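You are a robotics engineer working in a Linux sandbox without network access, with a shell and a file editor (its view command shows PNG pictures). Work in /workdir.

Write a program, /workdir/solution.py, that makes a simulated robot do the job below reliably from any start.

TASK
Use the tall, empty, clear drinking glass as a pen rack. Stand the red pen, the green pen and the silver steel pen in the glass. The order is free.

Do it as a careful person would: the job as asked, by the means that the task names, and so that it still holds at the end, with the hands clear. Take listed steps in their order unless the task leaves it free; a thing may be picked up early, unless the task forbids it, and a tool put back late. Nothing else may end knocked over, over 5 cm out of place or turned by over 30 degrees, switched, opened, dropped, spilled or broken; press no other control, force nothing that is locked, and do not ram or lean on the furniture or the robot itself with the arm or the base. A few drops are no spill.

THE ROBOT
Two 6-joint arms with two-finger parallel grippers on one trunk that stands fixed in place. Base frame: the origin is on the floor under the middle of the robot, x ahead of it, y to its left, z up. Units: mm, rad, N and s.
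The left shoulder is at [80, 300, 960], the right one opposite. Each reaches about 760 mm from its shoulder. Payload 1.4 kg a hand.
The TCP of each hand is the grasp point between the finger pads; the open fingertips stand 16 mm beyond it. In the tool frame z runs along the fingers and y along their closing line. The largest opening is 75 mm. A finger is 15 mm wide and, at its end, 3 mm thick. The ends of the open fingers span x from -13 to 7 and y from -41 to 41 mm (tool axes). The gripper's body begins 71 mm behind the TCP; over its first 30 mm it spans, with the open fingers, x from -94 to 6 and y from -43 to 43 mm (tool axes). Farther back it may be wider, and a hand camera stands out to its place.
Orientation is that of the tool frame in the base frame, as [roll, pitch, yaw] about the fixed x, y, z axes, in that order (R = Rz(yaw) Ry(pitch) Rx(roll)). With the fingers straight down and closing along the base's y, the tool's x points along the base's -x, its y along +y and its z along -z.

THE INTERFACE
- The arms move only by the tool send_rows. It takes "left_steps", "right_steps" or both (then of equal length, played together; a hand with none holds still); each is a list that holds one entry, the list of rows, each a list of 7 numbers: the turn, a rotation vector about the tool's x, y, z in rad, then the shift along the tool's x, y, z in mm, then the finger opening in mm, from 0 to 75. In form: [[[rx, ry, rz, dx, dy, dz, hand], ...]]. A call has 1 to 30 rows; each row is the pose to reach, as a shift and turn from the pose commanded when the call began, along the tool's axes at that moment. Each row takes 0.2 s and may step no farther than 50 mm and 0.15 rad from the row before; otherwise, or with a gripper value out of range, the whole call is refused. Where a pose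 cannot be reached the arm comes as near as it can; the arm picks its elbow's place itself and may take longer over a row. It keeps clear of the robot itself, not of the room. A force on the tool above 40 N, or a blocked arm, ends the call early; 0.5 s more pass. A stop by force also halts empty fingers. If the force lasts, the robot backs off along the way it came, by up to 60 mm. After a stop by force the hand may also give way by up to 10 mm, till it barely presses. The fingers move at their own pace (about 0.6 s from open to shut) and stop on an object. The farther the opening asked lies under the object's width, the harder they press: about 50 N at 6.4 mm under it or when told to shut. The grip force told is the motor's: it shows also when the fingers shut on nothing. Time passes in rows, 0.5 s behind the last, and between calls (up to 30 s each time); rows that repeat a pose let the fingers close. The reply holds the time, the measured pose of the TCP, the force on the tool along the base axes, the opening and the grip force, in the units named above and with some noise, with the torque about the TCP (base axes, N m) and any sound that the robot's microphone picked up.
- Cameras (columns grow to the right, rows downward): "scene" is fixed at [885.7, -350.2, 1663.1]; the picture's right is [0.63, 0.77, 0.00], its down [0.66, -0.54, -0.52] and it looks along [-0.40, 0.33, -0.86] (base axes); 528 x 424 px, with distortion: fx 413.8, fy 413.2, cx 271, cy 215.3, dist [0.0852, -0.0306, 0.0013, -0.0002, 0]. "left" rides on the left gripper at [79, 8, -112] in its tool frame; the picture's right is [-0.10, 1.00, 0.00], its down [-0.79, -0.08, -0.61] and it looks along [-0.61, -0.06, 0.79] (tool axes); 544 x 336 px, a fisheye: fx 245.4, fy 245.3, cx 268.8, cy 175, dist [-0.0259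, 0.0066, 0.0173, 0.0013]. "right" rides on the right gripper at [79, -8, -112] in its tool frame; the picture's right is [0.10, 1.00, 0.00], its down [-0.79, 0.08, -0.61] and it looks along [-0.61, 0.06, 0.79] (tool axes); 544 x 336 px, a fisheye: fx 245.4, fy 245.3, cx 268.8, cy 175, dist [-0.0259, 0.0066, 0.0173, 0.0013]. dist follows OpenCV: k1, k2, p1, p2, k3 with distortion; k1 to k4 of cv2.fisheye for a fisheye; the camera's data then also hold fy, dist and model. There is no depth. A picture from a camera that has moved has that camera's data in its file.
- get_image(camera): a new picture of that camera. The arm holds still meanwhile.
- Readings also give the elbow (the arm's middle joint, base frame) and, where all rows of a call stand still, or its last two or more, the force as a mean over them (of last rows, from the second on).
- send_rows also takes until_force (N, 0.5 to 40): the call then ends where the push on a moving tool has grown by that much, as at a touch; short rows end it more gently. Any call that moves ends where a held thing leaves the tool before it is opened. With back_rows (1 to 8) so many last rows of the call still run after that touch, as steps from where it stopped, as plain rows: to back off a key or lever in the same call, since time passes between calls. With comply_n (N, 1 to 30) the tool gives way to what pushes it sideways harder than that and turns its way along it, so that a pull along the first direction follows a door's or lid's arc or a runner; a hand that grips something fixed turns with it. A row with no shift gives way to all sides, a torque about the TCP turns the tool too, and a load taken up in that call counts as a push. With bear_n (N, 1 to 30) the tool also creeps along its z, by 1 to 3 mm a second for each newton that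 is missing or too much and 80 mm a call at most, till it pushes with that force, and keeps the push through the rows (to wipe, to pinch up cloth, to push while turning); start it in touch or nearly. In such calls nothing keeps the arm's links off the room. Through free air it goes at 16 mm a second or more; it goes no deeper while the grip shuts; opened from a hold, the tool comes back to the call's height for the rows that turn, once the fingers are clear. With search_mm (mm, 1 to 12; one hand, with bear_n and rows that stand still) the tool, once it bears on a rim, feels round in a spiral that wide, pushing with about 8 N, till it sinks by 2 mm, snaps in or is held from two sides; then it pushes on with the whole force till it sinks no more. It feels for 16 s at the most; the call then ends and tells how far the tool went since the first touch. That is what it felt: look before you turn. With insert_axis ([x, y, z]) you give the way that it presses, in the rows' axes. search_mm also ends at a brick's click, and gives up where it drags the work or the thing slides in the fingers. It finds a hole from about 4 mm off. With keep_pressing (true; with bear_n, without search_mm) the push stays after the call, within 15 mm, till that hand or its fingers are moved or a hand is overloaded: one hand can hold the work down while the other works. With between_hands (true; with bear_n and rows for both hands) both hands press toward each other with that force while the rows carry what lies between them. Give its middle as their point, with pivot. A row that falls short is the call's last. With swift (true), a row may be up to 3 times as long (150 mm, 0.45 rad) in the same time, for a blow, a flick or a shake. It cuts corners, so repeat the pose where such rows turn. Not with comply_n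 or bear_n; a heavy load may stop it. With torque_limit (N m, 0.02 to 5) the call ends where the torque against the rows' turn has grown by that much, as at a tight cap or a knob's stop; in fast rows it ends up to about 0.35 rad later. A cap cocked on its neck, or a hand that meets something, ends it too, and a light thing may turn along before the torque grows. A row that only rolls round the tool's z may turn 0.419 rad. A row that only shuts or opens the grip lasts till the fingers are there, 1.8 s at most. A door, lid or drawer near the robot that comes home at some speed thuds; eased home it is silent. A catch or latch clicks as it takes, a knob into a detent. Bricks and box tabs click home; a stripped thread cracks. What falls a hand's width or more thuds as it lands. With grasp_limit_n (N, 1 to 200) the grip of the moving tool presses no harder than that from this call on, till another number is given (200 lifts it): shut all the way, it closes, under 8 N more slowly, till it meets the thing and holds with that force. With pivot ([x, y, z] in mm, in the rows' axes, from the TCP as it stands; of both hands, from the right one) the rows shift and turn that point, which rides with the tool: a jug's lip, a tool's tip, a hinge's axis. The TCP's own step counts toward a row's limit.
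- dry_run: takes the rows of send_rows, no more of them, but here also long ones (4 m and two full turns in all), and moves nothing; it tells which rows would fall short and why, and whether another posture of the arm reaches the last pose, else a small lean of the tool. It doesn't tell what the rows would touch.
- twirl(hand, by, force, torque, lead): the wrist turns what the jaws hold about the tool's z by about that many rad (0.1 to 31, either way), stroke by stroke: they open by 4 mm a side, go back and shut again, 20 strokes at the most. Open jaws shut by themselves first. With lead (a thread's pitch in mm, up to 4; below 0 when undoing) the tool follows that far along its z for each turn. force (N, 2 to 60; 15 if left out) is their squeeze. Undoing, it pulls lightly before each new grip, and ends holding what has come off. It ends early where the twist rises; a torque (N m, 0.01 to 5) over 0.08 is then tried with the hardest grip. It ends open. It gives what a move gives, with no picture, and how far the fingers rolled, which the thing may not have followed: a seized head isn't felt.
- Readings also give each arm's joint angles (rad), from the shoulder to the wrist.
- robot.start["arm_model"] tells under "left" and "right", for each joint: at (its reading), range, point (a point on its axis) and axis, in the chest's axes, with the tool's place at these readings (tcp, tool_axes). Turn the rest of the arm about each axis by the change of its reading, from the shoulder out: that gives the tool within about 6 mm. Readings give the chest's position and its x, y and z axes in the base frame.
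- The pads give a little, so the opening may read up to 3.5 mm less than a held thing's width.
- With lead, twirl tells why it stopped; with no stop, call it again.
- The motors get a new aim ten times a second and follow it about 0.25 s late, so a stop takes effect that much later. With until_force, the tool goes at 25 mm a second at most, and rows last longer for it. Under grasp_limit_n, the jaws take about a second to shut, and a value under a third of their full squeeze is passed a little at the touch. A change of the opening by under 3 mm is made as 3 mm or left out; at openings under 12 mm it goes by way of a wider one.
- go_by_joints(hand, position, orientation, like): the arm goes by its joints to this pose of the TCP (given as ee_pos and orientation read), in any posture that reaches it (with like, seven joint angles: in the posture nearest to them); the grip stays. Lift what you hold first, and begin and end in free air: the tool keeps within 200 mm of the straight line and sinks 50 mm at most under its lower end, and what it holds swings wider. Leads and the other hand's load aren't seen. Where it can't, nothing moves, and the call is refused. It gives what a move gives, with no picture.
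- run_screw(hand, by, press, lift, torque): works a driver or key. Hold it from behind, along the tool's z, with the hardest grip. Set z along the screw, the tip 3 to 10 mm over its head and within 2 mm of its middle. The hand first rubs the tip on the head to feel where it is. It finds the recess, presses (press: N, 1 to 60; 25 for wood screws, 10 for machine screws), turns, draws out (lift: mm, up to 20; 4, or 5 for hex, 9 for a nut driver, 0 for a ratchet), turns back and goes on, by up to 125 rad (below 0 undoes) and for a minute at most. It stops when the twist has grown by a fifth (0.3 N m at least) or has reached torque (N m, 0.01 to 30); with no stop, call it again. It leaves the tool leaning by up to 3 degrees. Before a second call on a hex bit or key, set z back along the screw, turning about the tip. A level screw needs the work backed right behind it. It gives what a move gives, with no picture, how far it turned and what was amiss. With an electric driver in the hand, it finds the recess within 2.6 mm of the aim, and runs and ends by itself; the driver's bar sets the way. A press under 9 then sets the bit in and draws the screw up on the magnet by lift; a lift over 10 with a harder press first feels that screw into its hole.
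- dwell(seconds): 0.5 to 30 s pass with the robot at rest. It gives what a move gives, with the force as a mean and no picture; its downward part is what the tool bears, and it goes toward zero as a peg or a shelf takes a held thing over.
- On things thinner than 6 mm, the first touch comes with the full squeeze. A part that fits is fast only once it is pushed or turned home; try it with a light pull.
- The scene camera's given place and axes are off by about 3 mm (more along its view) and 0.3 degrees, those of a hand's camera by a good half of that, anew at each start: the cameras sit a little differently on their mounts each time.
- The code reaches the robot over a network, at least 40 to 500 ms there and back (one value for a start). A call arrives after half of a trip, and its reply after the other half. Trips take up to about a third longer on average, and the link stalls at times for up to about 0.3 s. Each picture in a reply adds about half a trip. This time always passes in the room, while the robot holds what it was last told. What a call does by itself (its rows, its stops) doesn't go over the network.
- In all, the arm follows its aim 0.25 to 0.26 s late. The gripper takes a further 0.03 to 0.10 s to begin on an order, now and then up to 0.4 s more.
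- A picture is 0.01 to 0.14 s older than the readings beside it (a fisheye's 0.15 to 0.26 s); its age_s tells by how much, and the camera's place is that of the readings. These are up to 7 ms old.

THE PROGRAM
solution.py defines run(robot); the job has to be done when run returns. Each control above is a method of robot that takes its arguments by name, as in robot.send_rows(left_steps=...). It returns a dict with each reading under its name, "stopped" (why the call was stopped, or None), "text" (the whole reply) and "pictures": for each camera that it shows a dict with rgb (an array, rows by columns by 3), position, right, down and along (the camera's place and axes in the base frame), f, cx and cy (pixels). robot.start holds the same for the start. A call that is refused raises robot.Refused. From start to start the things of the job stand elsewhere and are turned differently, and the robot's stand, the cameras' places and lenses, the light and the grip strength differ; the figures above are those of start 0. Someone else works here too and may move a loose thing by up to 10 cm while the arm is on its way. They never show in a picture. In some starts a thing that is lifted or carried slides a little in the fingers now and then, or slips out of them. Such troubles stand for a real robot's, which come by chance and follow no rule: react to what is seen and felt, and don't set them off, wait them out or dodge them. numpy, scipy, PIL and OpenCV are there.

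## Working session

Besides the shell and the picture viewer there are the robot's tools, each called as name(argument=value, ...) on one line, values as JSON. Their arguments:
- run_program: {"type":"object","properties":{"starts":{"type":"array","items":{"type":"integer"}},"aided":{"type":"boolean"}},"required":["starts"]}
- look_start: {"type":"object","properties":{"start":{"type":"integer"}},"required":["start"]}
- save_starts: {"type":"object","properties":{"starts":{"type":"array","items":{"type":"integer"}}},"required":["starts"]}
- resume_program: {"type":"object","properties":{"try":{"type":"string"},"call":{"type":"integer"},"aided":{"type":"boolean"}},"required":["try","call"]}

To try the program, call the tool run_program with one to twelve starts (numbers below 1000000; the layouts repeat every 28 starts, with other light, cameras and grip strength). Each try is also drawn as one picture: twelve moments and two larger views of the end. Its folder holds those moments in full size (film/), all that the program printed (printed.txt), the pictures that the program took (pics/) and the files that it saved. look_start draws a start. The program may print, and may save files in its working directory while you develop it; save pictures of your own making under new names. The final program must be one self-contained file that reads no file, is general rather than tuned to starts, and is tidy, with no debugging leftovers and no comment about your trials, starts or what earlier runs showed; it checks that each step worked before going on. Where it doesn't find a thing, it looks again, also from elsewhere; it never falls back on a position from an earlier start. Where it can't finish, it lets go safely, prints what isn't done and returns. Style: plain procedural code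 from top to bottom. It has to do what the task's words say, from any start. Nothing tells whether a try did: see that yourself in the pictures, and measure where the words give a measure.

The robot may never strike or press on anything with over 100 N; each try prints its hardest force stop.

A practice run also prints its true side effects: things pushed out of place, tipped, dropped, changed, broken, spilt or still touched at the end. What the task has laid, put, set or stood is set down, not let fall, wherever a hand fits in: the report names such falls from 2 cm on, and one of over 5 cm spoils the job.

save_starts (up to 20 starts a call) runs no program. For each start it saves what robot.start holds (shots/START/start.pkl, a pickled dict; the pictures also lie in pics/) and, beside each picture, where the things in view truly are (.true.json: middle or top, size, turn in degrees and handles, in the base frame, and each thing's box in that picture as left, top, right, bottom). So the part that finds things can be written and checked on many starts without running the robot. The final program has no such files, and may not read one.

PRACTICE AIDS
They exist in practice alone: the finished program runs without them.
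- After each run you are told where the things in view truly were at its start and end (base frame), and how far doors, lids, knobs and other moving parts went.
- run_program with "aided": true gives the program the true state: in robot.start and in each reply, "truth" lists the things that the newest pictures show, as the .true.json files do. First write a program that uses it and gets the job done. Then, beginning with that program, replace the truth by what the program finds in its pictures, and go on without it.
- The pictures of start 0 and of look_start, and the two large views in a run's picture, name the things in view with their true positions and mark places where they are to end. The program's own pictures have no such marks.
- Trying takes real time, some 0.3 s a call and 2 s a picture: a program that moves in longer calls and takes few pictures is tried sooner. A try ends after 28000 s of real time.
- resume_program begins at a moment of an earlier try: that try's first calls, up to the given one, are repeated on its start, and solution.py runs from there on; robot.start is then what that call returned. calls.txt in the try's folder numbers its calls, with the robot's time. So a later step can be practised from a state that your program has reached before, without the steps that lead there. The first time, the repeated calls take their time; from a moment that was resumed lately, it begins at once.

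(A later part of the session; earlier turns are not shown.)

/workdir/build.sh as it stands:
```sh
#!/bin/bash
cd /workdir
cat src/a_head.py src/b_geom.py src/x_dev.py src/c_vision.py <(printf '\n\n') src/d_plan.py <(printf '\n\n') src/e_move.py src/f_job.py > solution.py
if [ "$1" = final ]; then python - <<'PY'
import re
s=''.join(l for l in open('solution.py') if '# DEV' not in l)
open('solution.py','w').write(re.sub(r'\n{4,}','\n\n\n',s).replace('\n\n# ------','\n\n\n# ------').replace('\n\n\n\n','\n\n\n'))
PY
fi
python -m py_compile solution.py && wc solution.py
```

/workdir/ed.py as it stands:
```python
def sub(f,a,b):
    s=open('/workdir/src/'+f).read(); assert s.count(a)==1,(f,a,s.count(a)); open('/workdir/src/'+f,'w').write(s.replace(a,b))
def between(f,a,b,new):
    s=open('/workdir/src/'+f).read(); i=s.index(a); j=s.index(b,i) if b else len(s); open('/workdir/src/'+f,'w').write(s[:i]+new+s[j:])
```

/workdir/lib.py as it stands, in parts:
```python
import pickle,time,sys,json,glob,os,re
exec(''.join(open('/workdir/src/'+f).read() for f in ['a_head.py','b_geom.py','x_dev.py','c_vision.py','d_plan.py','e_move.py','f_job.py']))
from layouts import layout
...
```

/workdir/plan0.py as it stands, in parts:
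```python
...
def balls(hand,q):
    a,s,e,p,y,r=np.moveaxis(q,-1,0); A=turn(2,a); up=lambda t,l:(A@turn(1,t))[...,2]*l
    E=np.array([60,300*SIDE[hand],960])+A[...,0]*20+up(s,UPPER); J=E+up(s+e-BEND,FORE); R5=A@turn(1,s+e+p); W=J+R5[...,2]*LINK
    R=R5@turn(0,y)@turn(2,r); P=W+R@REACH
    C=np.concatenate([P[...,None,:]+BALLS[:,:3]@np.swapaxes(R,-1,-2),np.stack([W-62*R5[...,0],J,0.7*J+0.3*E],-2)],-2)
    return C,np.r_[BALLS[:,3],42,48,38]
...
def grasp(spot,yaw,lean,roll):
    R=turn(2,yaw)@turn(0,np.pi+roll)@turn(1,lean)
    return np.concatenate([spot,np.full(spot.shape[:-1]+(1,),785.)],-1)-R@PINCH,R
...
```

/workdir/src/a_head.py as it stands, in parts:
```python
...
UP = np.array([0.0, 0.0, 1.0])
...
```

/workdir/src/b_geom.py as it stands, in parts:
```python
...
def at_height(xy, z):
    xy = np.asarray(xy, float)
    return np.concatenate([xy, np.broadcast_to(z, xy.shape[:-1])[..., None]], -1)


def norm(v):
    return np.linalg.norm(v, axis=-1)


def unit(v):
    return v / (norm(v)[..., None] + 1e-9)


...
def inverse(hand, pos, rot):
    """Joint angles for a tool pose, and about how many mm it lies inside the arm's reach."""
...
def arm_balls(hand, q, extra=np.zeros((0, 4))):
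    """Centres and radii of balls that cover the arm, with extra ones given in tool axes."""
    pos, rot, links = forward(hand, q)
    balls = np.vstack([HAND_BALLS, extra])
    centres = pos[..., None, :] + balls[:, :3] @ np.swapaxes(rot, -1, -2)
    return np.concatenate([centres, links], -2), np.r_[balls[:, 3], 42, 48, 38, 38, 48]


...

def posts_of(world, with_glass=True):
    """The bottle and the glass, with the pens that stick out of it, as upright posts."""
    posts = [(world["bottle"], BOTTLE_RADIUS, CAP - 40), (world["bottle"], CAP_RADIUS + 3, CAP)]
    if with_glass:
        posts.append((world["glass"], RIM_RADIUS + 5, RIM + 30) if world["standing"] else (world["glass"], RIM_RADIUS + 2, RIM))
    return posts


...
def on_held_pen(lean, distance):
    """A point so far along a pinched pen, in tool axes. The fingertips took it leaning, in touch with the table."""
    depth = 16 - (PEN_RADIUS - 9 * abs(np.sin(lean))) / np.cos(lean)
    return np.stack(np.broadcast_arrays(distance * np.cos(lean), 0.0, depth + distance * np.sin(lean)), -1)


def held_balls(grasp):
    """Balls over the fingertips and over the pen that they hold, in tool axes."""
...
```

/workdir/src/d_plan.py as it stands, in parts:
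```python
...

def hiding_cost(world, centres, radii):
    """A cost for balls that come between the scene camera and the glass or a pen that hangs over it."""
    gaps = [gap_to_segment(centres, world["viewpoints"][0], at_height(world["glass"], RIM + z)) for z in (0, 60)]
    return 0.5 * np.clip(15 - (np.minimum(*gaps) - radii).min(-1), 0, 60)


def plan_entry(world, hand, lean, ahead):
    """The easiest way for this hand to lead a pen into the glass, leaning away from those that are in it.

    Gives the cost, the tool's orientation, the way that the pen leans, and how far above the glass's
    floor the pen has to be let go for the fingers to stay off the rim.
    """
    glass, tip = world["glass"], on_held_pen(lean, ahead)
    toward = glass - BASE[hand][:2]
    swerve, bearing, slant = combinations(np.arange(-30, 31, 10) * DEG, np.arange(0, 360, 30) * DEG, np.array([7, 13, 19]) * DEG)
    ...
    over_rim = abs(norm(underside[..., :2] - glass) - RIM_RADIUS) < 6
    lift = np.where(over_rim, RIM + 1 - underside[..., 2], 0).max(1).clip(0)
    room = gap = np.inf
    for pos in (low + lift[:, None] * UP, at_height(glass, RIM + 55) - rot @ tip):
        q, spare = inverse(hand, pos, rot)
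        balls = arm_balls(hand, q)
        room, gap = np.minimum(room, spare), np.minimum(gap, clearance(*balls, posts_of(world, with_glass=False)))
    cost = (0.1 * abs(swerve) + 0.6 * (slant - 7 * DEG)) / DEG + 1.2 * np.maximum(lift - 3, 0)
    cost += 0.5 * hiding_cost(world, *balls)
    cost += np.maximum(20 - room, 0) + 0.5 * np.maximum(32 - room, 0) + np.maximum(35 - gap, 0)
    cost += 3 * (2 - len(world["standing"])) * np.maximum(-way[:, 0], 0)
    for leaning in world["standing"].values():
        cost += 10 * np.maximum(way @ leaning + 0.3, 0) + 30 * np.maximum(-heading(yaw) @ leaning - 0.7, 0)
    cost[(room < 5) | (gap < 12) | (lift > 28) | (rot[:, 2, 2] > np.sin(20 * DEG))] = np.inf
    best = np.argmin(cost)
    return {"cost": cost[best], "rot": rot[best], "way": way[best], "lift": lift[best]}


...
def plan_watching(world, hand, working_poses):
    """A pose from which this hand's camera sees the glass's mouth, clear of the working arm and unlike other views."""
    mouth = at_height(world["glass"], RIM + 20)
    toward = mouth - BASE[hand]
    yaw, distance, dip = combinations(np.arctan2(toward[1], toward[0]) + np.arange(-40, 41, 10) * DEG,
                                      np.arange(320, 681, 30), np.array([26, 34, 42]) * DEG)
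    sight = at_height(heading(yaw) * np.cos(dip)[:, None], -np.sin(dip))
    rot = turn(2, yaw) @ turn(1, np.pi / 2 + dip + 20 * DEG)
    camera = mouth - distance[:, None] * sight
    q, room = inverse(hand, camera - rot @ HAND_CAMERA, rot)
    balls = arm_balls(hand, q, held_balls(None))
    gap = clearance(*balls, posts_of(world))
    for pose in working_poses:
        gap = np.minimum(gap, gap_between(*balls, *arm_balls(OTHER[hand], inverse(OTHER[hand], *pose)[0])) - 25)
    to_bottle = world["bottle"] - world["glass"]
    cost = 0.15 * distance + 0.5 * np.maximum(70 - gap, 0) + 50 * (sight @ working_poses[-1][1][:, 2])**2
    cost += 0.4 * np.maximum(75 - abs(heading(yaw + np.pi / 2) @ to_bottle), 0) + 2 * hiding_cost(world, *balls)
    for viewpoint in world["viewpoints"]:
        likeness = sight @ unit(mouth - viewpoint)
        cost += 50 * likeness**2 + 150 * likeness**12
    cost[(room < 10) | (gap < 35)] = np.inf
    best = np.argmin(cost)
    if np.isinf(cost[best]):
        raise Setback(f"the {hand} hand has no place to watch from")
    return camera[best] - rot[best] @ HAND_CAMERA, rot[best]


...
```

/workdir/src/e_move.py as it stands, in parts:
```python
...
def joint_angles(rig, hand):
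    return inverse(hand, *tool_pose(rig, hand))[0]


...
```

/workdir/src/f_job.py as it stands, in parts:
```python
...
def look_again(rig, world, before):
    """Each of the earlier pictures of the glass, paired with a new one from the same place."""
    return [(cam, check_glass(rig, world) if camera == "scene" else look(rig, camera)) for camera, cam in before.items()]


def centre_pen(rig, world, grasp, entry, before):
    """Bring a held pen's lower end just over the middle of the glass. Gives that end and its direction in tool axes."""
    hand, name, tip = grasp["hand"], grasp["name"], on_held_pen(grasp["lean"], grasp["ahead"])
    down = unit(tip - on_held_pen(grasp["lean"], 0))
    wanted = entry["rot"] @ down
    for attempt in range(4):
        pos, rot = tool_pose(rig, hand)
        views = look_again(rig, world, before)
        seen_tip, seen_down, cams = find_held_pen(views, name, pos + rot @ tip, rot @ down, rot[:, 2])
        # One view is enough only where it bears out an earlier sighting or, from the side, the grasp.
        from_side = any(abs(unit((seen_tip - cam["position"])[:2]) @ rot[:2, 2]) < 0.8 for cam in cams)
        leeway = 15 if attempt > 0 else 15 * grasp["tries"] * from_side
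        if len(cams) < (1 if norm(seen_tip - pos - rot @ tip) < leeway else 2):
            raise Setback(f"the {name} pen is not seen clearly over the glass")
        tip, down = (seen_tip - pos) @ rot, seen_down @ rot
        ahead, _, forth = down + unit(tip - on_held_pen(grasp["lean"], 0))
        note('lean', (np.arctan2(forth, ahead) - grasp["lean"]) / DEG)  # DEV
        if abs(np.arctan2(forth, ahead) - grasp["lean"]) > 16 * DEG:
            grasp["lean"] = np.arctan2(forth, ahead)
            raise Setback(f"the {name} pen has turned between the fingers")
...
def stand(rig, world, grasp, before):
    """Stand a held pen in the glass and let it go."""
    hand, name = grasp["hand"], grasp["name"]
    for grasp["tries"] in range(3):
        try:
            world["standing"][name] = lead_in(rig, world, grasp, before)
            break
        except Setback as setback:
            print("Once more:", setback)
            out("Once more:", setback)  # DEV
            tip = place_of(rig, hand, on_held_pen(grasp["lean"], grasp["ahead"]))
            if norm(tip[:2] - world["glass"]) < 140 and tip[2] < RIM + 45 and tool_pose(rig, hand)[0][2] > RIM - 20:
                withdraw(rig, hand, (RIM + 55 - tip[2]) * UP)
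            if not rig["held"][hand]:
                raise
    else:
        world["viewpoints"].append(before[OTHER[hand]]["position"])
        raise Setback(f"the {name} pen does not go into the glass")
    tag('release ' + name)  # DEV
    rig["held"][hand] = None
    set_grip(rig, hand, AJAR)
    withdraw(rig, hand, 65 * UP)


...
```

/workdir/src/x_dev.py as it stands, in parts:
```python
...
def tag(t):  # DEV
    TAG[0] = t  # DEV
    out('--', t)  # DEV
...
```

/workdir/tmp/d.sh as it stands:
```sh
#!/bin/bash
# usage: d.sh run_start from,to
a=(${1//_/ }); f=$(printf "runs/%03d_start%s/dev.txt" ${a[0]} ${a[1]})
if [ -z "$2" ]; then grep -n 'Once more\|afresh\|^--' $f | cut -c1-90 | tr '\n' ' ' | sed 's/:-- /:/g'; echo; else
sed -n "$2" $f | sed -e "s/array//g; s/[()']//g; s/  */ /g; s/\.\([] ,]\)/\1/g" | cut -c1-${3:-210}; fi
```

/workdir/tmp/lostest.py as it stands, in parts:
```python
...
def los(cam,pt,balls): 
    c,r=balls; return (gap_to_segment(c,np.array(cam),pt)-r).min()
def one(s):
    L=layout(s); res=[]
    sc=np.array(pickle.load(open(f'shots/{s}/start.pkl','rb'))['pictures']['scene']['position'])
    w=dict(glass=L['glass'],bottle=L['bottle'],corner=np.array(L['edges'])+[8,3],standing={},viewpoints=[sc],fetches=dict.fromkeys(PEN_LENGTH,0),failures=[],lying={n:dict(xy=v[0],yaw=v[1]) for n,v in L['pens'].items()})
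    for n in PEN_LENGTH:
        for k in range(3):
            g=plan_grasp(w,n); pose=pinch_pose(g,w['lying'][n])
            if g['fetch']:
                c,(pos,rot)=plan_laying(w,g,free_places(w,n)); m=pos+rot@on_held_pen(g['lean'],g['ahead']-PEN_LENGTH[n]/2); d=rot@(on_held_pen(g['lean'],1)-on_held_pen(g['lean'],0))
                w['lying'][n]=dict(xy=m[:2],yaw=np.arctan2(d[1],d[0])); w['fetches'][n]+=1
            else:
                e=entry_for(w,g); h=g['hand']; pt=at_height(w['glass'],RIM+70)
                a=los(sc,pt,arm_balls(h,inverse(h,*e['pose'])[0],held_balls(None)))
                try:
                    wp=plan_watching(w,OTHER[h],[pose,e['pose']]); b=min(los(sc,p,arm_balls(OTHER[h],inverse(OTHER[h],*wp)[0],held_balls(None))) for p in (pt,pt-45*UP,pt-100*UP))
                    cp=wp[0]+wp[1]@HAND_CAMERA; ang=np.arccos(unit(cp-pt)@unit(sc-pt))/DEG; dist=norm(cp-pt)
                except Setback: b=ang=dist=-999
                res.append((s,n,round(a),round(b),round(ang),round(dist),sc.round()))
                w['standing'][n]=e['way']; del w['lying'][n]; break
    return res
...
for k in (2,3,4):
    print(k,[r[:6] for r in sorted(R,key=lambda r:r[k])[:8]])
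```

View /workdir/tmp/m1.png

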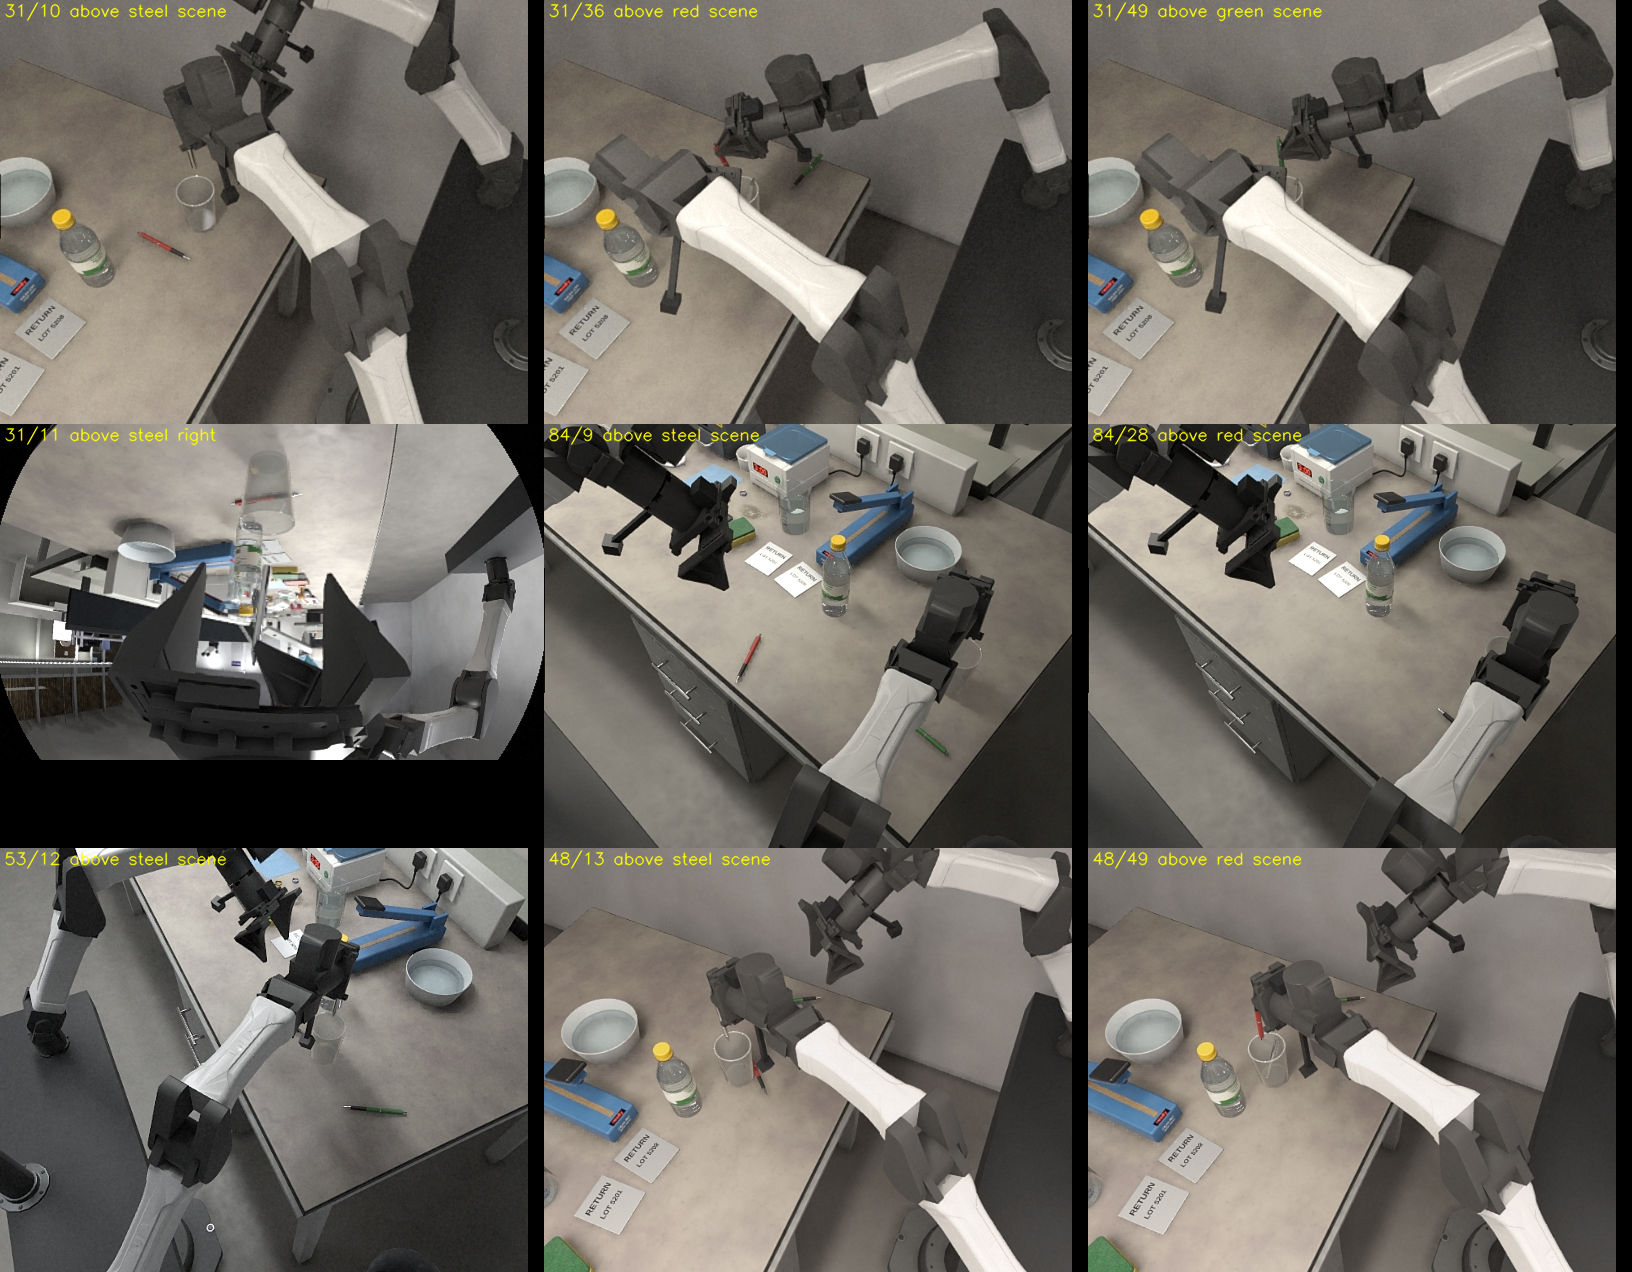

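```bash
cd /workdir && export OMP_NUM_THREADS=1 && python - <<'EOF'
from ed import *
sub('b_geom.py','''def posts_of(world''','''def sight_gap(viewpoint, point, centres, radii):
    """By how much the line of sight from a point to a viewpoint misses each set of balls."""
    sight, offsets = unit(viewpoint - point)[..., None, :], centres - point[..., None, :]
    along = np.maximum((offsets * sight).sum(-1, keepdims=True), 0)
    return (norm(offsets - along * sight) - radii).min(-1)


def posts_of(world''')
between('d_plan.py','def hiding_cost','def plan_entry','')
sub('d_plan.py','''    cost += 0.5 * hiding_cost(world, *balls)
''','''    shaft = pos + rot @ on_held_pen(lean, ahead - 35)
    cost += np.interp(sight_gap(world["viewpoints"][0], shaft, *balls), [0, 12, 26], [70, 50, 0])
''')
sub('d_plan.py',''' + 2 * hiding_cost(world, *balls)
''','''
    for point in (mouth - 20 * UP, mouth + 60 * UP):
        cost += np.interp(sight_gap(world["viewpoints"][0], point, *balls), [0, 25, 50], [60, 35, 0])
''')
sub('f_job.py','''        views = look_again(rig, world, before)
        seen_tip''','''        shaft, balls = pos + rot @ (tip - 35 * down), arm_balls(hand, joint_angles(rig, hand))
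        views = look_again(rig, world, {camera: cam for camera, cam in before.items()
                                        if camera != "scene" or sight_gap(cam["position"], shaft, *balls) > 11})
        seen_tip''')
sub('f_job.py','''15 * grasp["tries"] * from_side''','''15 * min(grasp["tries"], 2) * from_side''')
sub('f_job.py','''for grasp["tries"] in range(3):''','''for grasp["tries"] in range(4):''')
EOF
python - <<'EOF'
s=open('/workdir/tmp/lostest.py').read()
s=s.replace("a=los(sc,pt,arm_balls(h,inverse(h,*e['pose'])[0],held_balls(None)))","a=sight_gap(sc,e['pose'][0]+e['rot']@on_held_pen(g['lean'],g['ahead']-35),*arm_balls(h,inverse(h,*e['pose'])[0]))")
s=s.replace("round(dist),sc.round()))","round(dist),h,k,round(g['cost'])))").replace("[r[:6] for r in sorted(R,key=lambda r:r[k])[:8]]","[r for r in sorted(R,key=lambda r:r[k])[:14]]")
s+="\nprint(len(R),sorted(R,key=lambda r:-r[-1])[:12],np.bincount([r[-2] for r in R]))\n"
open('/workdir/tmp/lostest.py','w').write(s)
EOF
time python tmp/lostest.py 120
```

```text
[[ 186.7  -623.9  1402.4 ]
 [ 267.51 -530.76 1436.12]
 [ 797.82 -448.15 1522.42]
 [ 920.   -272.8  1587.9 ]
 [ 989.17  223.53 1651.4 ]
 [1164.37  598.38 1701.53]
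 [1368.1   897.   1923.6 ]]
2 [(84, 'green', -20, 320, 53, 600, 'right', 1, 81), (84, 'steel', 19, 320, 53, 600, 'right', 1, 84), (84, 'red', 19, 320, 53, 600, 'right', 1, 71), (21, 'steel', 25, 338, 74, 510, 'left', 1, 40), (31, 'steel', 25, 210, 92, 361, 'left', 0, 14), (10, 'steel', 26, 210, 97, 361, 'right', 0, 13), (48, 'red', 26, 258, 78, 420, 'left', 1, 22), (74, 'steel', 26, 180, 99, 331, 'right', 0, 16), (30, 'steel', 27, 180, 96, 331, 'right', 0, 6), (53, 'steel', 27, 190, 42, 540, 'left', 0, 26), (71, 'steel', 27, 180, 107, 331, 'left', 0, 6), (73, 'steel', 27, 209, 90, 361, 'right', 1, 5), (87, 'steel', 27, 180, 100, 331, 'left', 0, 4), (101, 'steel', 27, 210, 103, 361, 'right', 1, 5)]
3 [(35, 'steel', 30, 55, 48, 331, 'left', 0, 15), (35, 'red', 50, 55, 48, 331, 'left', 0, 6), (53, 'red', 52, 58, 38, 361, 'left', 0, 23), (97, 'red', 67, 60, 42, 331, 'left', 0, 10), (96, 'red', 54, 61, 43, 331, 'left', 1, 5), (72, 'red', 57, 63, 52, 301, 'left', 1, 4), (90, 'red', 52, 65, 34, 391, 'right', 1, 5), (97, 'steel', 40, 65, 36, 450, 'left', 0, 5), (31, 'green', 43, 67, 37, 391, 'right', 0, 19), (104, 'red', 31, 67, 38, 420, 'right', 1, 24), (13, 'red', 76, 70, 45, 301, 'left', 0, 10), (35, 'green', 33, 72, 47, 361, 'left', 1, 10), (71, 'green', 68, 76, 53, 301, 'right', 0, 5), (97, 'green', 54, 76, 42, 361, 'left', 1, 4)]
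4 [(40, 'green', 29, 119, 34, 540, 'left', 1, 4), (90, 'red', 52, 65, 34, 391, 'right', 1, 5), (97, 'steel', 40, 65, 36, 450, 'left', 0, 5), (31, 'red', 28, 80, 37, 420, 'right', 1, 4), (31, 'green', 43, 67, 37, 391, 'right', 0, 19), (53, 'green', 30, 125, 37, 510, 'left', 1, 4), (53, 'red', 52, 58, 38, 361, 'left', 0, 23), (90, 'green', 34, 199, 38, 570, 'right', 1, 4), (103, 'steel', 37, 111, 38, 450, 'left', 0, 29), (103, 'red', 43, 96, 38, 420, 'left', 0, 13), (103, 'green', 30, 111, 38, 450, 'left', 1, 13), (104, 'red', 31, 67, 38, 420, 'right', 1, 24), (40, 'steel', 29, 156, 39, 510, 'left', 0, 15), (90, 'steel', 34, 149, 39, 480, 'right', 0, 4)]
360 [(84, 'steel', 19, 320, 53, 600, 'right', 1, 84), (84, 'green', -20, 320, 53, 600, 'right', 1, 81), (84, 'red', 19, 320, 53, 600, 'right', 1, 71), (4, 'green', 64, 252, 64, 450, 'left', 1, 56), (32, 'green', 43, 179, 48, 450, 'left', 1, 56), (60, 'green', 61, 300, 98, 450, 'left', 1, 56), (88, 'green', 77, 300, 116, 450, 'left', 1, 56), (116, 'green', 27, 288, 78, 450, 'left', 1, 53), (21, 'green', 29, 338, 74, 510, 'left', 1, 44), (4, 'red', 82, 252, 64, 450, 'left', 1, 43), (32, 'red', 68, 179, 48, 450, 'left', 1, 43), (60, 'red', 46, 300, 98, 450, 'left', 1, 43)] [176 184]
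real	1m51.833s
user	3m34.019s
sys	0m1.223s
```

```bash
cd /workdir && tmp/d.sh 18_165; n=$(grep -n "^-- above green" runs/018_start165/dev.txt | head -1 | cut -d: -f1); tmp/d.sh 18_165 "$n,+135p" 190 | grep -v "^ glass"
```

```text
3:survey 11:watch 18:hover steel 28:touch steel 41:shut steel 48:lifted 51:above steel 68:bottom steel 86:release steel 91:confirm steel 98:survey 106:watch 113:hover red 123:Starting afresh: the red pen lies too far from where it was seen 126:survey 134:hover red 144:touch red 163:shut red 170:lay red 185:survey 193:watch 200:hover red 210:touch red 228:touch red 243:shut red 250:lifted 253:above red 270:bottom red 286:release red 291:confirm red 298:survey 306:hover green 316:touch green 330:shut green 336:lay green 351:survey 359:watch 366:hover green 376:touch green 389:shut green 395:lifted 398:above green 417:bottom green 429:Once more: the green pen is held up in the glass 432:lifted 435:above green 454:bottom green 467:Once more: the green pen is held up in the glass 470:lifted 473:above green 491:bottom green 505:release green 510:confirm green 517:survey 
-- above green
 [-0.89 0.45] 0.0 0.0
 r t 364.7 30 [ 91.2 120.2 235.9] [ 1.4 -0.4 2.6] at [531.6, 12.3, 1082.2] F [5.0, 3.4, 1.8] open 8.2 52.9 
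 r t 366.9 8 [ 64.5 51.5 -10.8] [-1.2 -2.9 13.7] at [593.5, 61.2, 1082.5] F [-8.4, -5.9, -2.2] open 8.2 52.8 
 r t 368.9 2 [ 1.3 2.8 -13.9] [-0 0.3 -0.2] at [594.7, 64.4, 1068.6] F [-2.5, -3.1, 0.3] open 8.2 52.8 
 pic 43 scene pen, [609, 49, 857], -167, 106 drink, [624, 63, 838], -99, 0 pen, [616, 60, 1012], 94, 90 steel, [622, 67, 844], -141, 66
 pic 44 left pen, [609, 49, 857], -167, 106 drink, [624, 63, 838], -99, 0 pen, [616, 60, 1012], 94, 90 steel, [622, 67, 844], -141, 66
 held [0.59 0.77] [-12 6 9] [-5.59 -3.22 -0.42]
 lean -5.93
 centre [ -1.27 -14.87 20.82] 6.59
 r t 372.0 7 [-11.1 6.8 -22.6] [ 3.1 1.5 -11.3] at [586.7, 72.7, 1034.7] F [5.0, 2.6, 0.5] open 8.2 53.0 
 r t 373.8 1 [-3.1 -1.5 5.7] [-0.1 0.8 -0.6] at [583.5, 72.0, 1039.7] F [5.2, 4.1, 0.1] open 8.2 53.3 
 pic 45 scene pen, [609, 49, 857], -167, 106 drink, [624, 63, 838], -99, 0 pen, [609, 70, 982], 130, 95 steel, [622, 67, 844], -141, 66
 pic 46 left pen, [609, 49, 857], -167, 106 drink, [624, 63, 838], -99, 0 pen, [609, 70, 982], 130, 95 steel, [622, 67, 844], -141, 66
 held [0.67 0.8 ] [-3 -1.5 3 ] [-1.34 -0.75 -0.07]
 lean -7.37
 centre [ -5.9 -1.18 -10.07] 2.91
-- bottom green
 r t 376.1 2 [ 4.1 0.9 -20 ] [-2 -0.7 21.5] at [585.6, 72.2, 1041.2] F [-0.2, -0.1, 2.4] open 8.2 52.7 
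 r t 376.9 1 [ 0 0 -6] [ 0.1 0.1 -5.4] at [585.7, 72.3, 1029.8] F [2.0, 2.5, 2.9] open 8.2 52.7 
 r t 377.8 2 [ 0 0 -20] [-0.7 0.3 0.8] at [585.0, 72.6, 1010.6] F [0.2, -0.5, 2.0] open 8.2 53.5 
 r t 378.8 2 [ 1.5 -0.1 -20 ] [0.8 0.6 0.4] at [587.3, 73.1, 991.0] F [0.3, -0.1, 1.9] open 8.2 53.3 
 r t 379.7 2 [ -0 -0 -20] [ 0.1 -0.2 0 ] at [587.4, 72.9, 971.0] F [-0.1, 1.4, 1.6] open 8.2 52.8 
 r t 380.7 2 [ 0 0 -20] [ 0 -0.1 -0.6] at [587.4, 72.8, 950.4] F [0.5, 0.3, 2.1] open 8.2 53.2 
 r t 381.5 1 [ 0 -0 -6] [ 0 0.3 -0.2] at [587.4, 73.1, 944.2] F [-1.4, -0.9, 2.4] open 8.2 53.1 
 r t 382.2 1 [ 0 0 -6] [0.9 0.7 4.5] at [588.3, 73.8, 942.7] F [0.6, 0.6, 2.1] open 8.2 52.7 
 r t 383.0 1 [-1.7 -0.4 -6 ] [1.4 0.5 5.9] at [588.0, 73.9, 942.6] F [-0.7, 1.2, 4.3] open 8.2 52.9 
 r t 383.9 2 [ 0 0 12] [ 0 -0.5 -10.8] at [588.0, 73.4, 943.8] F [1.0, 1.5, -0.4] open 8.2 52.9 
 height 25.99 0.0
Once more: the green pen is held up in the glass
 r t 384.9 2 [ 0 -0 20] [ -3.2 -2.6 -22 ] at [584.8, 70.8, 941.8] F [-0.2, 0.4, -3.1] open 8.2 52.8 
 r t 387.7 11 [ 3.2 2.6 123.1] [-0.1 0.3 -0.6] at [587.9, 73.7, 1064.3] F [-2.5, -2.2, -4.3] open 8.2 53.0 
-- lifted
 pic 47 scene pen, [617, 47, 854], -178, 114 drink, [624, 63, 838], -99, 0 pen, [613, 73, 1007], 126, 94 steel, [627, 58, 844], -158, 62
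-- above green
 [-0.89 0.45] 0.0 0.0
 r t 391.2 7 [ 6.9 -10.2 3.7] [-3.2 -0.2 20.5] at [591.5, 63.9, 1089.3] F [2.0, 1.9, 2.2] open 8.2 53.0 
 r t 393.3 2 [ 3.2 0.3 -20.3] [-0.3 -0.2 3.7] at [594.4, 63.9, 1072.5] F [-0.5, -0.2, 1.8] open 8.2 52.9 
 pic 48 scene pen, [617, 47, 854], -178, 114 drink, [624, 63, 838], -99, 0 pen, [615, 62, 1015], 97, 91 steel, [627, 58, 844], -158, 62
 pic 49 left pen, [617, 47, 854], -178, 114 drink, [624, 63, 838], -99, 0 pen, [615, 62, 1015], 97, 91 steel, [627, 58, 844], -158, 62
 held [0.84 0.7 ] [-13.5 3 6 ] [-6.18 -5.24 -0.43]
 lean -7.13
 centre [ -3.77 -12.99 27.36] 7.76
 r t 396.8 9 [ -8.5 1.3 -29.1] [ 3.3 -0.6 -15.3] at [589.2, 64.6, 1028.1] F [5.0, 2.4, 1.4] open 8.2 53.0 
 r t 398.6 1 [-3.3 0.7 7.7] [ 2 -0.2 -3.9] at [587.9, 65.0, 1031.8] F [3.8, 2.9, -0.4] open 8.2 53.3 
 r t 399.4 1 [-2 0.2 5.8] [-0.3 -1.1 3.6] at [585.6, 64.1, 1041.2] F [4.3, 2.6, -1.4] open 8.2 52.7 
 pic 50 scene pen, [617, 47, 854], -178, 114 drink, [624, 63, 838], -99, 0 pen, [613, 64, 984], 146, 96 steel, [627, 58, 844], -158, 62
 pic 51 left pen, [617, 47, 854], -178, 114 drink, [624, 63, 838], -99, 0 pen, [613, 64, 984], 146, 96 steel, [627, 58, 844], -158, 62
 held [0.54 0.84] [0 3 7.5] [-0.77 1.15 -0.15]
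 lean -7.19
 centre [ 0.49 -5.68 -9.64] 1.58
-- bottom green
 r t 401.4 2 [ -0.4 4 -20 ] [-2.4 -0.4 17.2] at [582.8, 67.7, 1038.4] F [1.5, 0.0, 1.5] open 8.2 52.9 
 r t 402.2 1 [ 0 0 -6] [-0.5 -0 -2.3] at [582.3, 67.7, 1030.1] F [1.6, -0.2, 2.6] open 8.2 52.8 
 r t 403.2 2 [ 0 0 -20] [0.2 0.6 0.3] at [582.5, 68.3, 1010.4] F [1.1, 0.1, 2.4] open 8.2 52.8 
 r t 404.1 2 [ 0 -0 -20] [ 0.1 0.8 -0.9] at [582.6, 69.1, 989.5] F [1.2, -0.1, 2.4] open 8.2 53.1 
 r t 405.1 2 [ 0 0 -20] [-0.2 -0 0.6] at [582.4, 69.1, 970.1] F [-0.8, -0.7, 2.7] open 8.2 53.0 
 r t 406.0 2 [ 0 0 -20] [ 0.2 0.2 -0.1] at [582.6, 69.3, 950.0] F [0.6, 0.4, 2.5] open 8.2 53.0 
 r t 406.8 1 [ 0 -0 -6] [0 0.2 0.4] at [582.6, 69.5, 944.4] F [-0.5, 0.0, 2.9] open 8.2 53.3 
 r t 407.6 1 [ 0 0 -6] [0.8 0.7 3.2] at [583.4, 70.2, 941.6] F [-0.2, -1.0, 3.5] open 8.2 52.8 
 r t 408.3 1 [-1.9 -0.9 -6 ] [1.1 0.9 6.1] at [582.6, 70.2, 941.7] F [1.1, -0.5, 3.3] open 8.2 53.0 
 r t 409.1 1 [-2.6 -2 -6 ] [0.6 0.6 5.7] at [580.6, 68.8, 941.4] F [-0.4, -1.6, 4.9] open 8.2 52.4 
 r t 410.0 2 [ 0 -0 12] [ 0 -0.3 -10.7] at [580.6, 68.5, 942.7] F [0.8, -0.2, -0.3] open 8.2 53.1 
 height 24.3 0.0
Once more: the green pen is held up in the glass
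 r t 411.0 2 [ 0 0 20] [ -3.1 -1.2 -19.9] at [577.5, 67.3, 942.8] F [0.0, 0.0, -2.8] open 8.2 53.0 
 r t 413.8 11 [ 3.1 1.2 120.7] [ 1.7 -0.4 -7.9] at [582.3, 68.1, 1055.6] F [0.1, 0.0, -3.3] open 8.2 53.5 
-- lifted
 pic 52 scene pen, [617, 47, 854], -177, 115 drink, [624, 63, 838], -99, 0 pen, [607, 69, 998], 140, 95 steel, [627, 59, 844], -157, 62
-- above green
 [-0.89 0.45] 0.0 0.0
 r t 416.8 5 [12.4 -4 13.2] [-4.3 0.8 18.4] at [590.4, 64.9, 1087.2] F [-10.0, -6.2, -3.6] open 8.2 53.0 
 r t 418.8 2 [ 4.3 -0.7 -18.5] [ 0.6 -1.3 0.1] at [595.3, 62.8, 1068.9] F [-6.7, -3.8, -2.6] open 8.2 53.6 
 pic 53 scene pen, [617, 47, 854], -177, 115 drink, [624, 63, 838], -99, 0 pen, [615, 61, 1013], 92, 90 steel, [627, 59, 844], -157, 62
 pic 54 left pen, [617, 47, 854], -177, 115 drink, [624, 63, 838], -99, 0 pen, [615, 61, 1013], 92, 90 steel, [627, 59, 844], -157, 62
 held [0.83 0.73] [-13.5 3 7.5] [-6.16 -5.22 -0.33]
 lean -7.08
 centre [ -4.19 -14.78 22.14] 8.42
 r t 422.2 9 [ -9.7 2.3 -24.1] [ 4.7 -0 -12.5] at [590.3, 65.1, 1032.3] F [5.4, 3.4, -0.5] open 8.2 53.6 
 r t 424.0 1 [-4.7 0.4 6.5] [1.4 0.2 2.3] at [587.0, 65.3, 1040.7] F [2.8, 1.2, -1.1] open 8.2 53.2 
 pic 55 scene pen, [617, 47, 854], -177, 115 drink, [624, 63, 838], -99, 0 pen, [614, 65, 984], 146, 96 steel, [627, 59, 844], -157, 62
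 pic 56 left pen, [617, 47, 854], -177, 115 drink, [624, 63, 838], -99, 0 pen, [614, 65, 984], 146, 96 steel, [627, 59, 844], -157, 62
 held [0.56 0.8 ] [0 3 6] [-0.77 1.15 -0.16]
 lean -7.13
 centre [ 2.52 -4.75 -10.01] 1.34
-- bottom green
 r t 425.9 2 [ -1.8 3.4 -20 ] [-3.1 -1 12.1] at [582.1, 67.7, 1032.8] F [1.0, 1.7, 3.4] open 8.2 52.5 
 r t 426.9 2 [ 0 0 -20] [-0.4 0.2 3.2] at [581.7, 67.9, 1016.0] F [0.2, 0.8, 2.7] open 8.2 52.7 
 r t 427.9 2 [ 0 0 -20] [ 0.3 0.4 -1.3] at [582.0, 68.3, 994.7] F [0.0, -0.1, 2.7] open 8.2 52.8 
 r t 428.8 2 [ 0 0 -20] [0.1 0.2 1.5] at [582.1, 68.5, 976.2] F [-3.6, -3.3, 3.1] open 8.2 52.6 
 r t 429.8 2 [ 0 0 -20] [ 0.2 0.1 -0.4] at [582.3, 68.6, 955.8] F [0.5, -0.1, 2.0] open 8.2 53.1 
 r t 430.5 1 [ 0 0 -7.5] [-0.2 0.2 -0.1] at [582.1, 68.8, 948.2] F [-0.1, 0.7, 2.8] open 8.2 52.1 
 r t 431.3 1 [ 0 0 -6] [ 0.5 -0.1 -0.7] at [582.6, 68.7, 941.5] F [-0.1, 0.2, 2.7] open 8.2 52.3 
 r t 432.1 1 [ 0 -0 -6] [0.6 1.1 5.9] at [583.2, 69.8, 941.4] F [-0.2, -0.6, 2.7] open 8.2 53.3 
 r t 432.8 1 [-2.4 -0.9 -6 ] [0.9 0.9 5.9] at [581.7, 69.8, 941.3] F [1.9, 1.1, 2.1] open 8.2 53.1 
 r t 433.8 2 [ 0 -0 12] [ -0.1 0.1 -10.8] at [581.6, 69.9, 942.5] F [1.3, 0.7, -2.6] open 8.2 53.2 
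 height 24.03 0.0
 pic 57 scene pen, [618, 47, 854], -176, 115 drink, [624, 63, 838], -99, 0 pen, [611, 70, 887], 164, 98 steel, [627, 59, 844], -157, 62
-- release green
 r t 435.0 2 [0 0 0] [-0.5 0.5 -0.4] at [581.1, 70.4, 942.1] F [1.3, -0.2, -1.0] open 21.1 0.0 
 r t 435.9 2 [ 0 0 20] [ -1.8 -3.6 -19.2] at [579.3, 66.8, 942.9] F [-0.5, 0.8, -4.6] open 21.1 0.0 
 r t 437.7 6 [ 1.8 3.6 64.2] [ 0.3 0.4 -1.3] at [581.4, 70.8, 1005.8] F [4.6, 2.8, -3.0] open 21.1 0.1 
 r t 444.4 25 [-271.5 -470.8 -45.6] [1.2 2.1 4.5] at [311.2, -397.9, 964.5] F [5.2, -0.7, 1.4] open 21.1 0.1 
-- confirm green
 pic 58 scene pen, [618, 47, 853], -174, 115 drink, [624, 63, 838], -98, 0 pen, [600, 61, 858], -138, 85 steel, [626, 59, 844], -155, 62
 pic 59 left pen, [618, 47, 853], -174, 115 drink, [624, 63, 838], -98, 0 pen, [600, 61, 858], -138, 85 steel, [626, 59, 844], -155, 62
 leans 0.98
 leans 0.87
 l t 450.7 12 [-194.9 192.3 -85.9] [ 6.1 -2.1 -3.1] at [316.1, 397.9, 956.9] F [0.1, -1.4, -1.1] open 74.7 0.1 
-- survey
 pic 60 scene pen, [618, 47, 853], -174, 115 drink, [624, 63, 838], -98, 0 pen, [600, 61, 858], -138, 85 steel, [626, 59, 844], -155, 62
 bottle [712 202] 0.5 [ 400 -242]
 red {xy: [400 , 152.5], yaw: 1.54, score: 0.13}
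 green {xy: [400 , 152.5], yaw: 1.54, score: 0.13}
 steel {xy: [660 , 28.5], yaw: 4.63, score: 0.24}
```

```bash
cd /workdir && export OMP_NUM_THREADS=1 && sed -n '/^def centre_pen/,/^def confirm/p' src/f_job.py && grep -h "^   height" runs/01[3478]_*/dev.txt | python -c "
import sys,numpy as np
R=np.array([[float(x) for x in l.split()[1:]] for l in sys.stdin]); print(len(R),np.percentile(R,[5,25,50,75,90,95,100],axis=0).T); print(R[R[:,0]>18].round().T)"; n=$(grep -n "^-- bottom steel" runs/018_start167/dev.txt | head -1 | cut -d: -f1); tmp/d.sh 18_167 "$((n-18)),+58p" 170 | grep -v "^ glass"
```

```text
def centre_pen(rig, world, grasp, entry, before):
    """Bring a held pen's lower end just over the middle of the glass. Gives that end and its direction in tool axes."""
    hand, name, tip = grasp["hand"], grasp["name"], on_held_pen(grasp["lean"], grasp["ahead"])
    down = unit(tip - on_held_pen(grasp["lean"], 0))
    wanted = entry["rot"] @ down
    for attempt in range(4):
        pos, rot = tool_pose(rig, hand)
        shaft, balls = pos + rot @ (tip - 35 * down), arm_balls(hand, joint_angles(rig, hand))
        views = look_again(rig, world, {camera: cam for camera, cam in before.items()
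                                        if camera != "scene" or sight_gap(cam["position"], shaft, *balls) > 11})
        seen_tip, seen_down, cams = find_held_pen(views, name, pos + rot @ tip, rot @ down, rot[:, 2])
        # One view is enough only where it bears out an earlier sighting or, from the side, the grasp.
        from_side = any(abs(unit((seen_tip - cam["position"])[:2]) @ rot[:2, 2]) < 0.8 for cam in cams)
        leeway = 15 if attempt > 0 else 15 * min(grasp["tries"], 2) * from_side
        if len(cams) < (1 if norm(seen_tip - pos - rot @ tip) < leeway else 2):
            raise Setback(f"the {name} pen is not seen clearly over the glass")
        tip, down = (seen_tip - pos) @ rot, seen_down @ rot
        ahead, _, forth = down + unit(tip - on_held_pen(grasp["lean"], 0))
        note('lean', (np.arctan2(forth, ahead) - grasp["lean"]) / DEG)  # DEV
        if abs(np.arctan2(forth, ahead) - grasp["lean"]) > 16 * DEG:
            grasp["lean"] = np.arctan2(forth, ahead)
            raise Setback(f"the {name} pen has turned between the fingers")
        top = at_height(world["glass"] + 5 * entry["way"], RIM + 25)
        note('centre', seen_tip - top, np.arccos(seen_down @ wanted) / DEG)  # DEV
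        if attempt > 0 and norm((seen_tip - top)[:2]) < 6 + attempt and seen_down[2] < -np.cos(26 * DEG):
            return tip, down
        skew = np.cross(seen_down, wanted)
        for share in (1.0, 0.7, 0.4) if norm(skew) > 4 * DEG else ():
            righted = Rotation.from_rotvec(share * skew).as_matrix() @ rot
            if inverse(hand, top - np.outer([0, 120], UP) - righted @ tip, np.array([righted] * 2))[1].min() > 9:
                rot = righted
                break
        settle(rig, hand, top - rot @ tip, rot)
    raise Setback(f"the {name} pen does not come to the middle of the glass")


def lead_in(rig, world, grasp, before):
    """Lead a held pen down to the floor of the glass. Gives the way that it leans there."""
    hand, name = grasp["hand"], grasp["name"]
    tag('lifted')  # DEV
    check_glass(rig, world)
    entry = entry_for(world, grasp)
    tag('above ' + name)  # DEV
    note(entry['way'], entry['lift'], entry['cost'])  # DEV
    travel(rig, world, hand, *entry["pose"])
    settle(rig, hand, *entry["pose"])
    tip, down = centre_pen(rig, world, grasp, entry, before)
    goal = footing(world["glass"], tool_pose(rig, hand)[1] @ down) + (entry["lift"] - 5) * UP
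    tag('bottom ' + name)  # DEV
    if lower(rig, hand, tip, at_height(world["glass"] + 5 * entry["way"], RIM), goal):
        nudge(rig, hand, 12 * UP)
    height = place_of(rig, hand, tip)[2] - FLOOR
    note('height', height, entry['lift'])  # DEV
    if height > max(entry["lift"] + 8, 20) + 4 * grasp["tries"]:
        raise Setback(f"the {name} pen is held up in the glass")
    check_glass(rig, world)
    return entry["way"]


def stand(rig, world, grasp, before):
    """Stand a held pen in the glass and let it go."""
    hand, name = grasp["hand"], grasp["name"]
    for grasp["tries"] in range(4):
        try:
            world["standing"][name] = lead_in(rig, world, grasp, before)
            break
        except Setback as setback:
            print("Once more:", setback)
            out("Once more:", setback)  # DEV
            tip = place_of(rig, hand, on_held_pen(grasp["lean"], grasp["ahead"]))
            if norm(tip[:2] - world["glass"]) < 140 and tip[2] < RIM + 45 and tool_pose(rig, hand)[0][2] > RIM - 20:
                withdraw(rig, hand, (RIM + 55 - tip[2]) * UP)
            if not rig["held"][hand]:
                raise
    else:
        world["viewpoints"].append(before[OTHER[hand]]["position"])
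        raise Setback(f"the {name} pen does not go into the glass")
    tag('release ' + name)  # DEV
    rig["held"][hand] = None
    set_grip(rig, hand, AJAR)
    withdraw(rig, hand, 65 * UP)


def confirm(rig, world, grasp, before):
163 [[ -2.88    2.785   6.72   16.215  30.44   38.455 120.5  ]
 [  0.      0.      1.27    4.085  11.74   12.704  15.63 ]]
[[ 30.  32.  31. 108.  31.  23. 104.  19.  21.  41.  28.  19.  18.  24.
   26.  25.  31.  19.  46.  55.  47. 120.  30.  33.  48.  24.  33.  26.
   24.  24.  31.  20.  34.  39.  24.  19.]
 [ 14.  14.  14.   0.  16.  16.   6.   0.   9.  13.  12.   1.   0.  12.
   12.  12.   3.   1.   8.   8.   6.   2.   4.   4.   4.   4.   0.   0.
    0.   0.   1.   0.   4.   4.   4.   4.]]
-- above steel
 [ 0.92 -0.38] 1.11 2.83
 l t 61.0 28 [200.7 -24.1 210.4] [ -0 -2.4 -20.8] at [700.7, 31.6, 1036.1] F [13.6, -5.7, 2.1] open 8.9 50.7 
 l t 63.4 2 [ 0.2 2.8 20.4] [-0 -1.7 -5 ] at [700.7, 32.3, 1051.9] F [0.4, 0.2, -3.5] open 8.9 50.5 
 pic 6 scene pen, [613, 194, 785], 140, 0 drink, [702, 37, 838], -140, 0 pen, [609, -266, 785], 17, 0 steel, [712, 37, 979], -16, 77
 pic 7 right pen, [613, 194, 785], 140, 0 drink, [702, 37, 838], -140, 0 pen, [609, -266, 785], 17, 0 steel, [712, 37, 980], -16, 77
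 held [0.67 0.56] [-4.5 -6 -6 ] [-11.09 5.66 1.62]
 lean -7.46
 centre [-6.4 7.6 31.54] 12.78
 l t 68.9 15 [-13.3 2.5 -32.6] [2.8 2.8 5 ] at [690.2, 37.6, 1024.3] F [6.5, -2.7, 1.0] open 8.9 50.1 
 pic 8 scene pen, [613, 194, 785], 140, 0 drink, [702, 37, 838], -140, 0 pen, [609, -266, 785], 17, 0 steel, [715, 34, 953], 46, 88
 pic 9 right pen, [613, 194, 785], 140, 0 drink, [702, 37, 838], -140, 0 pen, [609, -266, 785], 17, 0 steel, [715, 34, 953], 46, 88
 held [0.61 0.59] [ 1.5 1.5 13.5] [-3.77 -1.88 0.29]
 lean -9.04
 centre [ 2.75 1.1 -7.99] 3.61
-- bottom steel
 l t 73.0 2 [ -2 -0.7 -20 ] [-0.9 0.6 13.4] at [686.7, 36.8, 1018.1] F [0.6, 0.5, 2.2] open 8.9 50.4 
 l t 74.0 1 [-1.5 -0 -6 ] [-1.3 0.1 -1.2] at [683.9, 36.9, 1010.9] F [1.5, -1.2, 0.1] open 8.9 50.1 
 l t 75.1 2 [ 0 -0 -20] [ 1.8 -0.4 10.4] at [685.7, 36.5, 1001.3] F [-1.1, -0.1, 1.7] open 8.9 49.9 
 l t 76.3 2 [ -2.5 0.9 -20 ] [-0.2 1.2 -0.4] at [683.0, 38.6, 980.9] F [0.2, -1.1, 2.3] open 8.9 50.0 
 l t 77.5 2 [ 0 0 -20] [ 0.2 -0.3 -0.7] at [683.2, 38.3, 960.2] F [-1.3, 0.7, 2.7] open 8.9 50.1 
 l t 78.6 2 [ -1.8 0.1 -20 ] [ 0.3 -1.7 1.4] at [681.7, 36.7, 941.6] F [-3.7, 2.3, 3.7] open 8.9 49.9 
 l t 79.6 1 [ -1 1.3 -10.4] [-0.5 -0.2 -1.7] at [680.2, 37.8, 929.5] F [-0.1, -0.6, 2.9] open 8.9 50.0 
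 l t 80.6 1 [ 0 0 -6] [ 0.2 -0.3 5.5] at [680.4, 37.5, 929.0] F [0.4, 0.7, 3.2] open 8.9 50.2 
 l t 81.5 1 [-1.2 1.2 -6 ] [ 0.9 -0.5 6.2] at [680.1, 38.2, 929.2] F [0.4, -0.2, 3.4] open 8.9 50.0 
 l t 82.7 2 [ 0 0 12] [ 0.5 0.4 -10.3] at [680.6, 38.6, 930.9] F [3.1, -0.7, -1.4] open 8.9 50.4 
 height 30.52 1.11
Once more: the steel pen is held up in the glass
 l t 83.9 2 [ 0 -0 20] [ -1.7 0.1 -18.7] at [678.9, 38.7, 932.2] F [8.4, -3.7, -4.3] open 8.9 50.3 
 l t 86.8 11 [ 1.7 -0.1 120.7] [-1.7 2.8 -9.8] at [678.9, 41.4, 1043.1] F [-3.1, 1.9, -2.8] open 8.9 49.9 
 l t 89.0 1 [ 1.7 -2.9 9.4] [0.7 2.1 2 ] at [681.3, 40.7, 1054.9] F [2.0, -2.0, -3.3] open 8.9 50.4 
-- lifted
 pic 10 scene pen, [613, 194, 785], 140, 0 drink, [702, 37, 838], -140, 0 pen, [609, -266, 785], 17, 0 steel, [707, 37, 984], 49, 88
-- above steel
 [ 0.92 -0.38] 1.11 2.83
 l t 91.9 7 [19.4 -6.7 2 ] [-2.9 -2.9 21.7] at [697.8, 31.1, 1078.6] F [-8.6, 4.4, -2.3] open 8.9 50.2 
 l t 94.3 2 [ 2.9 2.9 -21.8] [ 0.1 -0.4 6.6] at [700.8, 33.6, 1063.5] F [5.8, -3.2, 1.9] open 8.9 50.2 
 pic 11 scene pen, [613, 194, 785], 140, 0 drink, [702, 37, 838], -140, 0 pen, [609, -266, 785], 17, 0 steel, [712, 35, 993], -15, 78
 pic 12 right pen, [613, 194, 785], 140, 0 drink, [702, 37, 838], -140, 0 pen, [609, -266, 785], 17, 0 steel, [712, 35, 993], -15, 78
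 held [0.6 0.58] [-6 -4.5 4.5] [-12.01 3.33 1.48]
 lean -7.7
 centre [-8.61 7.61 32.81] 12.17
 l t 99.5 14 [-14 -1.8 -33.8] [ 3.1 0.5 -25 ] at [689.9, 32.3, 1004.7] F [6.9, -2.1, -0.2] open 8.9 50.3 
 l t 101.9 2 [-3.1 -0.4 12.4] [0.7 1 2.9] at [687.5, 32.8, 1020.1] F [2.6, -1.0, -2.0] open 8.9 49.9 
 pic 13 scene pen, [613, 194, 785], 140, 0 drink, [702, 37, 838], -140, 0 pen, [609, -266, 785], 17, 0 steel, [712, 34, 948], -25, 87
 pic 14 right pen, [613, 194, 785], 140, 0 drink, [702, 37, 838], -140, 0 pen, [609, -266, 785], 17, 0 steel, [712, 34, 948], -25, 87
 held [0.63 0.63] [ 9 4.5 24 ] [ 2.23 -6.17 -0.71]
 lean -4.37
 centre [ 0.89 -3.26 -35.07] 5.23
-- bottom steel
 l t 104.9 2 [ -0.4 3.1 -20 ] [-1.9 -2.1 11.4] at [685.2, 33.8, 1011.5] F [5.0, -1.9, 1.3] open 8.9 49.8 
 l t 106.1 2 [ 0.3 3.1 -20 ] [-0.1 -0.3 11.3] at [685.4, 36.6, 1002.8] F [4.4, -1.8, 2.4] open 8.9 49.9 
 l t 107.3 2 [ -1.2 1.8 -20 ] [-1.4 -0 -2.9] at [682.8, 38.4, 979.9] F [-0.1, -0.5, 1.4] open 8.9 49.4 
```

```bash
cd /workdir && export OMP_NUM_THREADS=1 && python - <<'EOF'
from ed import *
sub('f_job.py','''    tag('bottom ' + name)  # DEV
''','''    if world["standing"]:
        # Where the other pens cross they can hold this one up, so further tries pass them on either side.
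        goal += (0, 11, -11, 0)[grasp["tries"]] * np.cross(UP, at_height(entry["way"], 0))
    tag('bottom ' + name)  # DEV
''')
sub('f_job.py','''    if height > max(entry["lift"] + 8, 20) + 4 * grasp["tries"]:''','''    if height > min(max(entry["lift"] + 8, 20) + 5 * grasp["tries"], 38):''')
EOF
./build.sh
```

```text
 1362  9196 69179 solution.py
```

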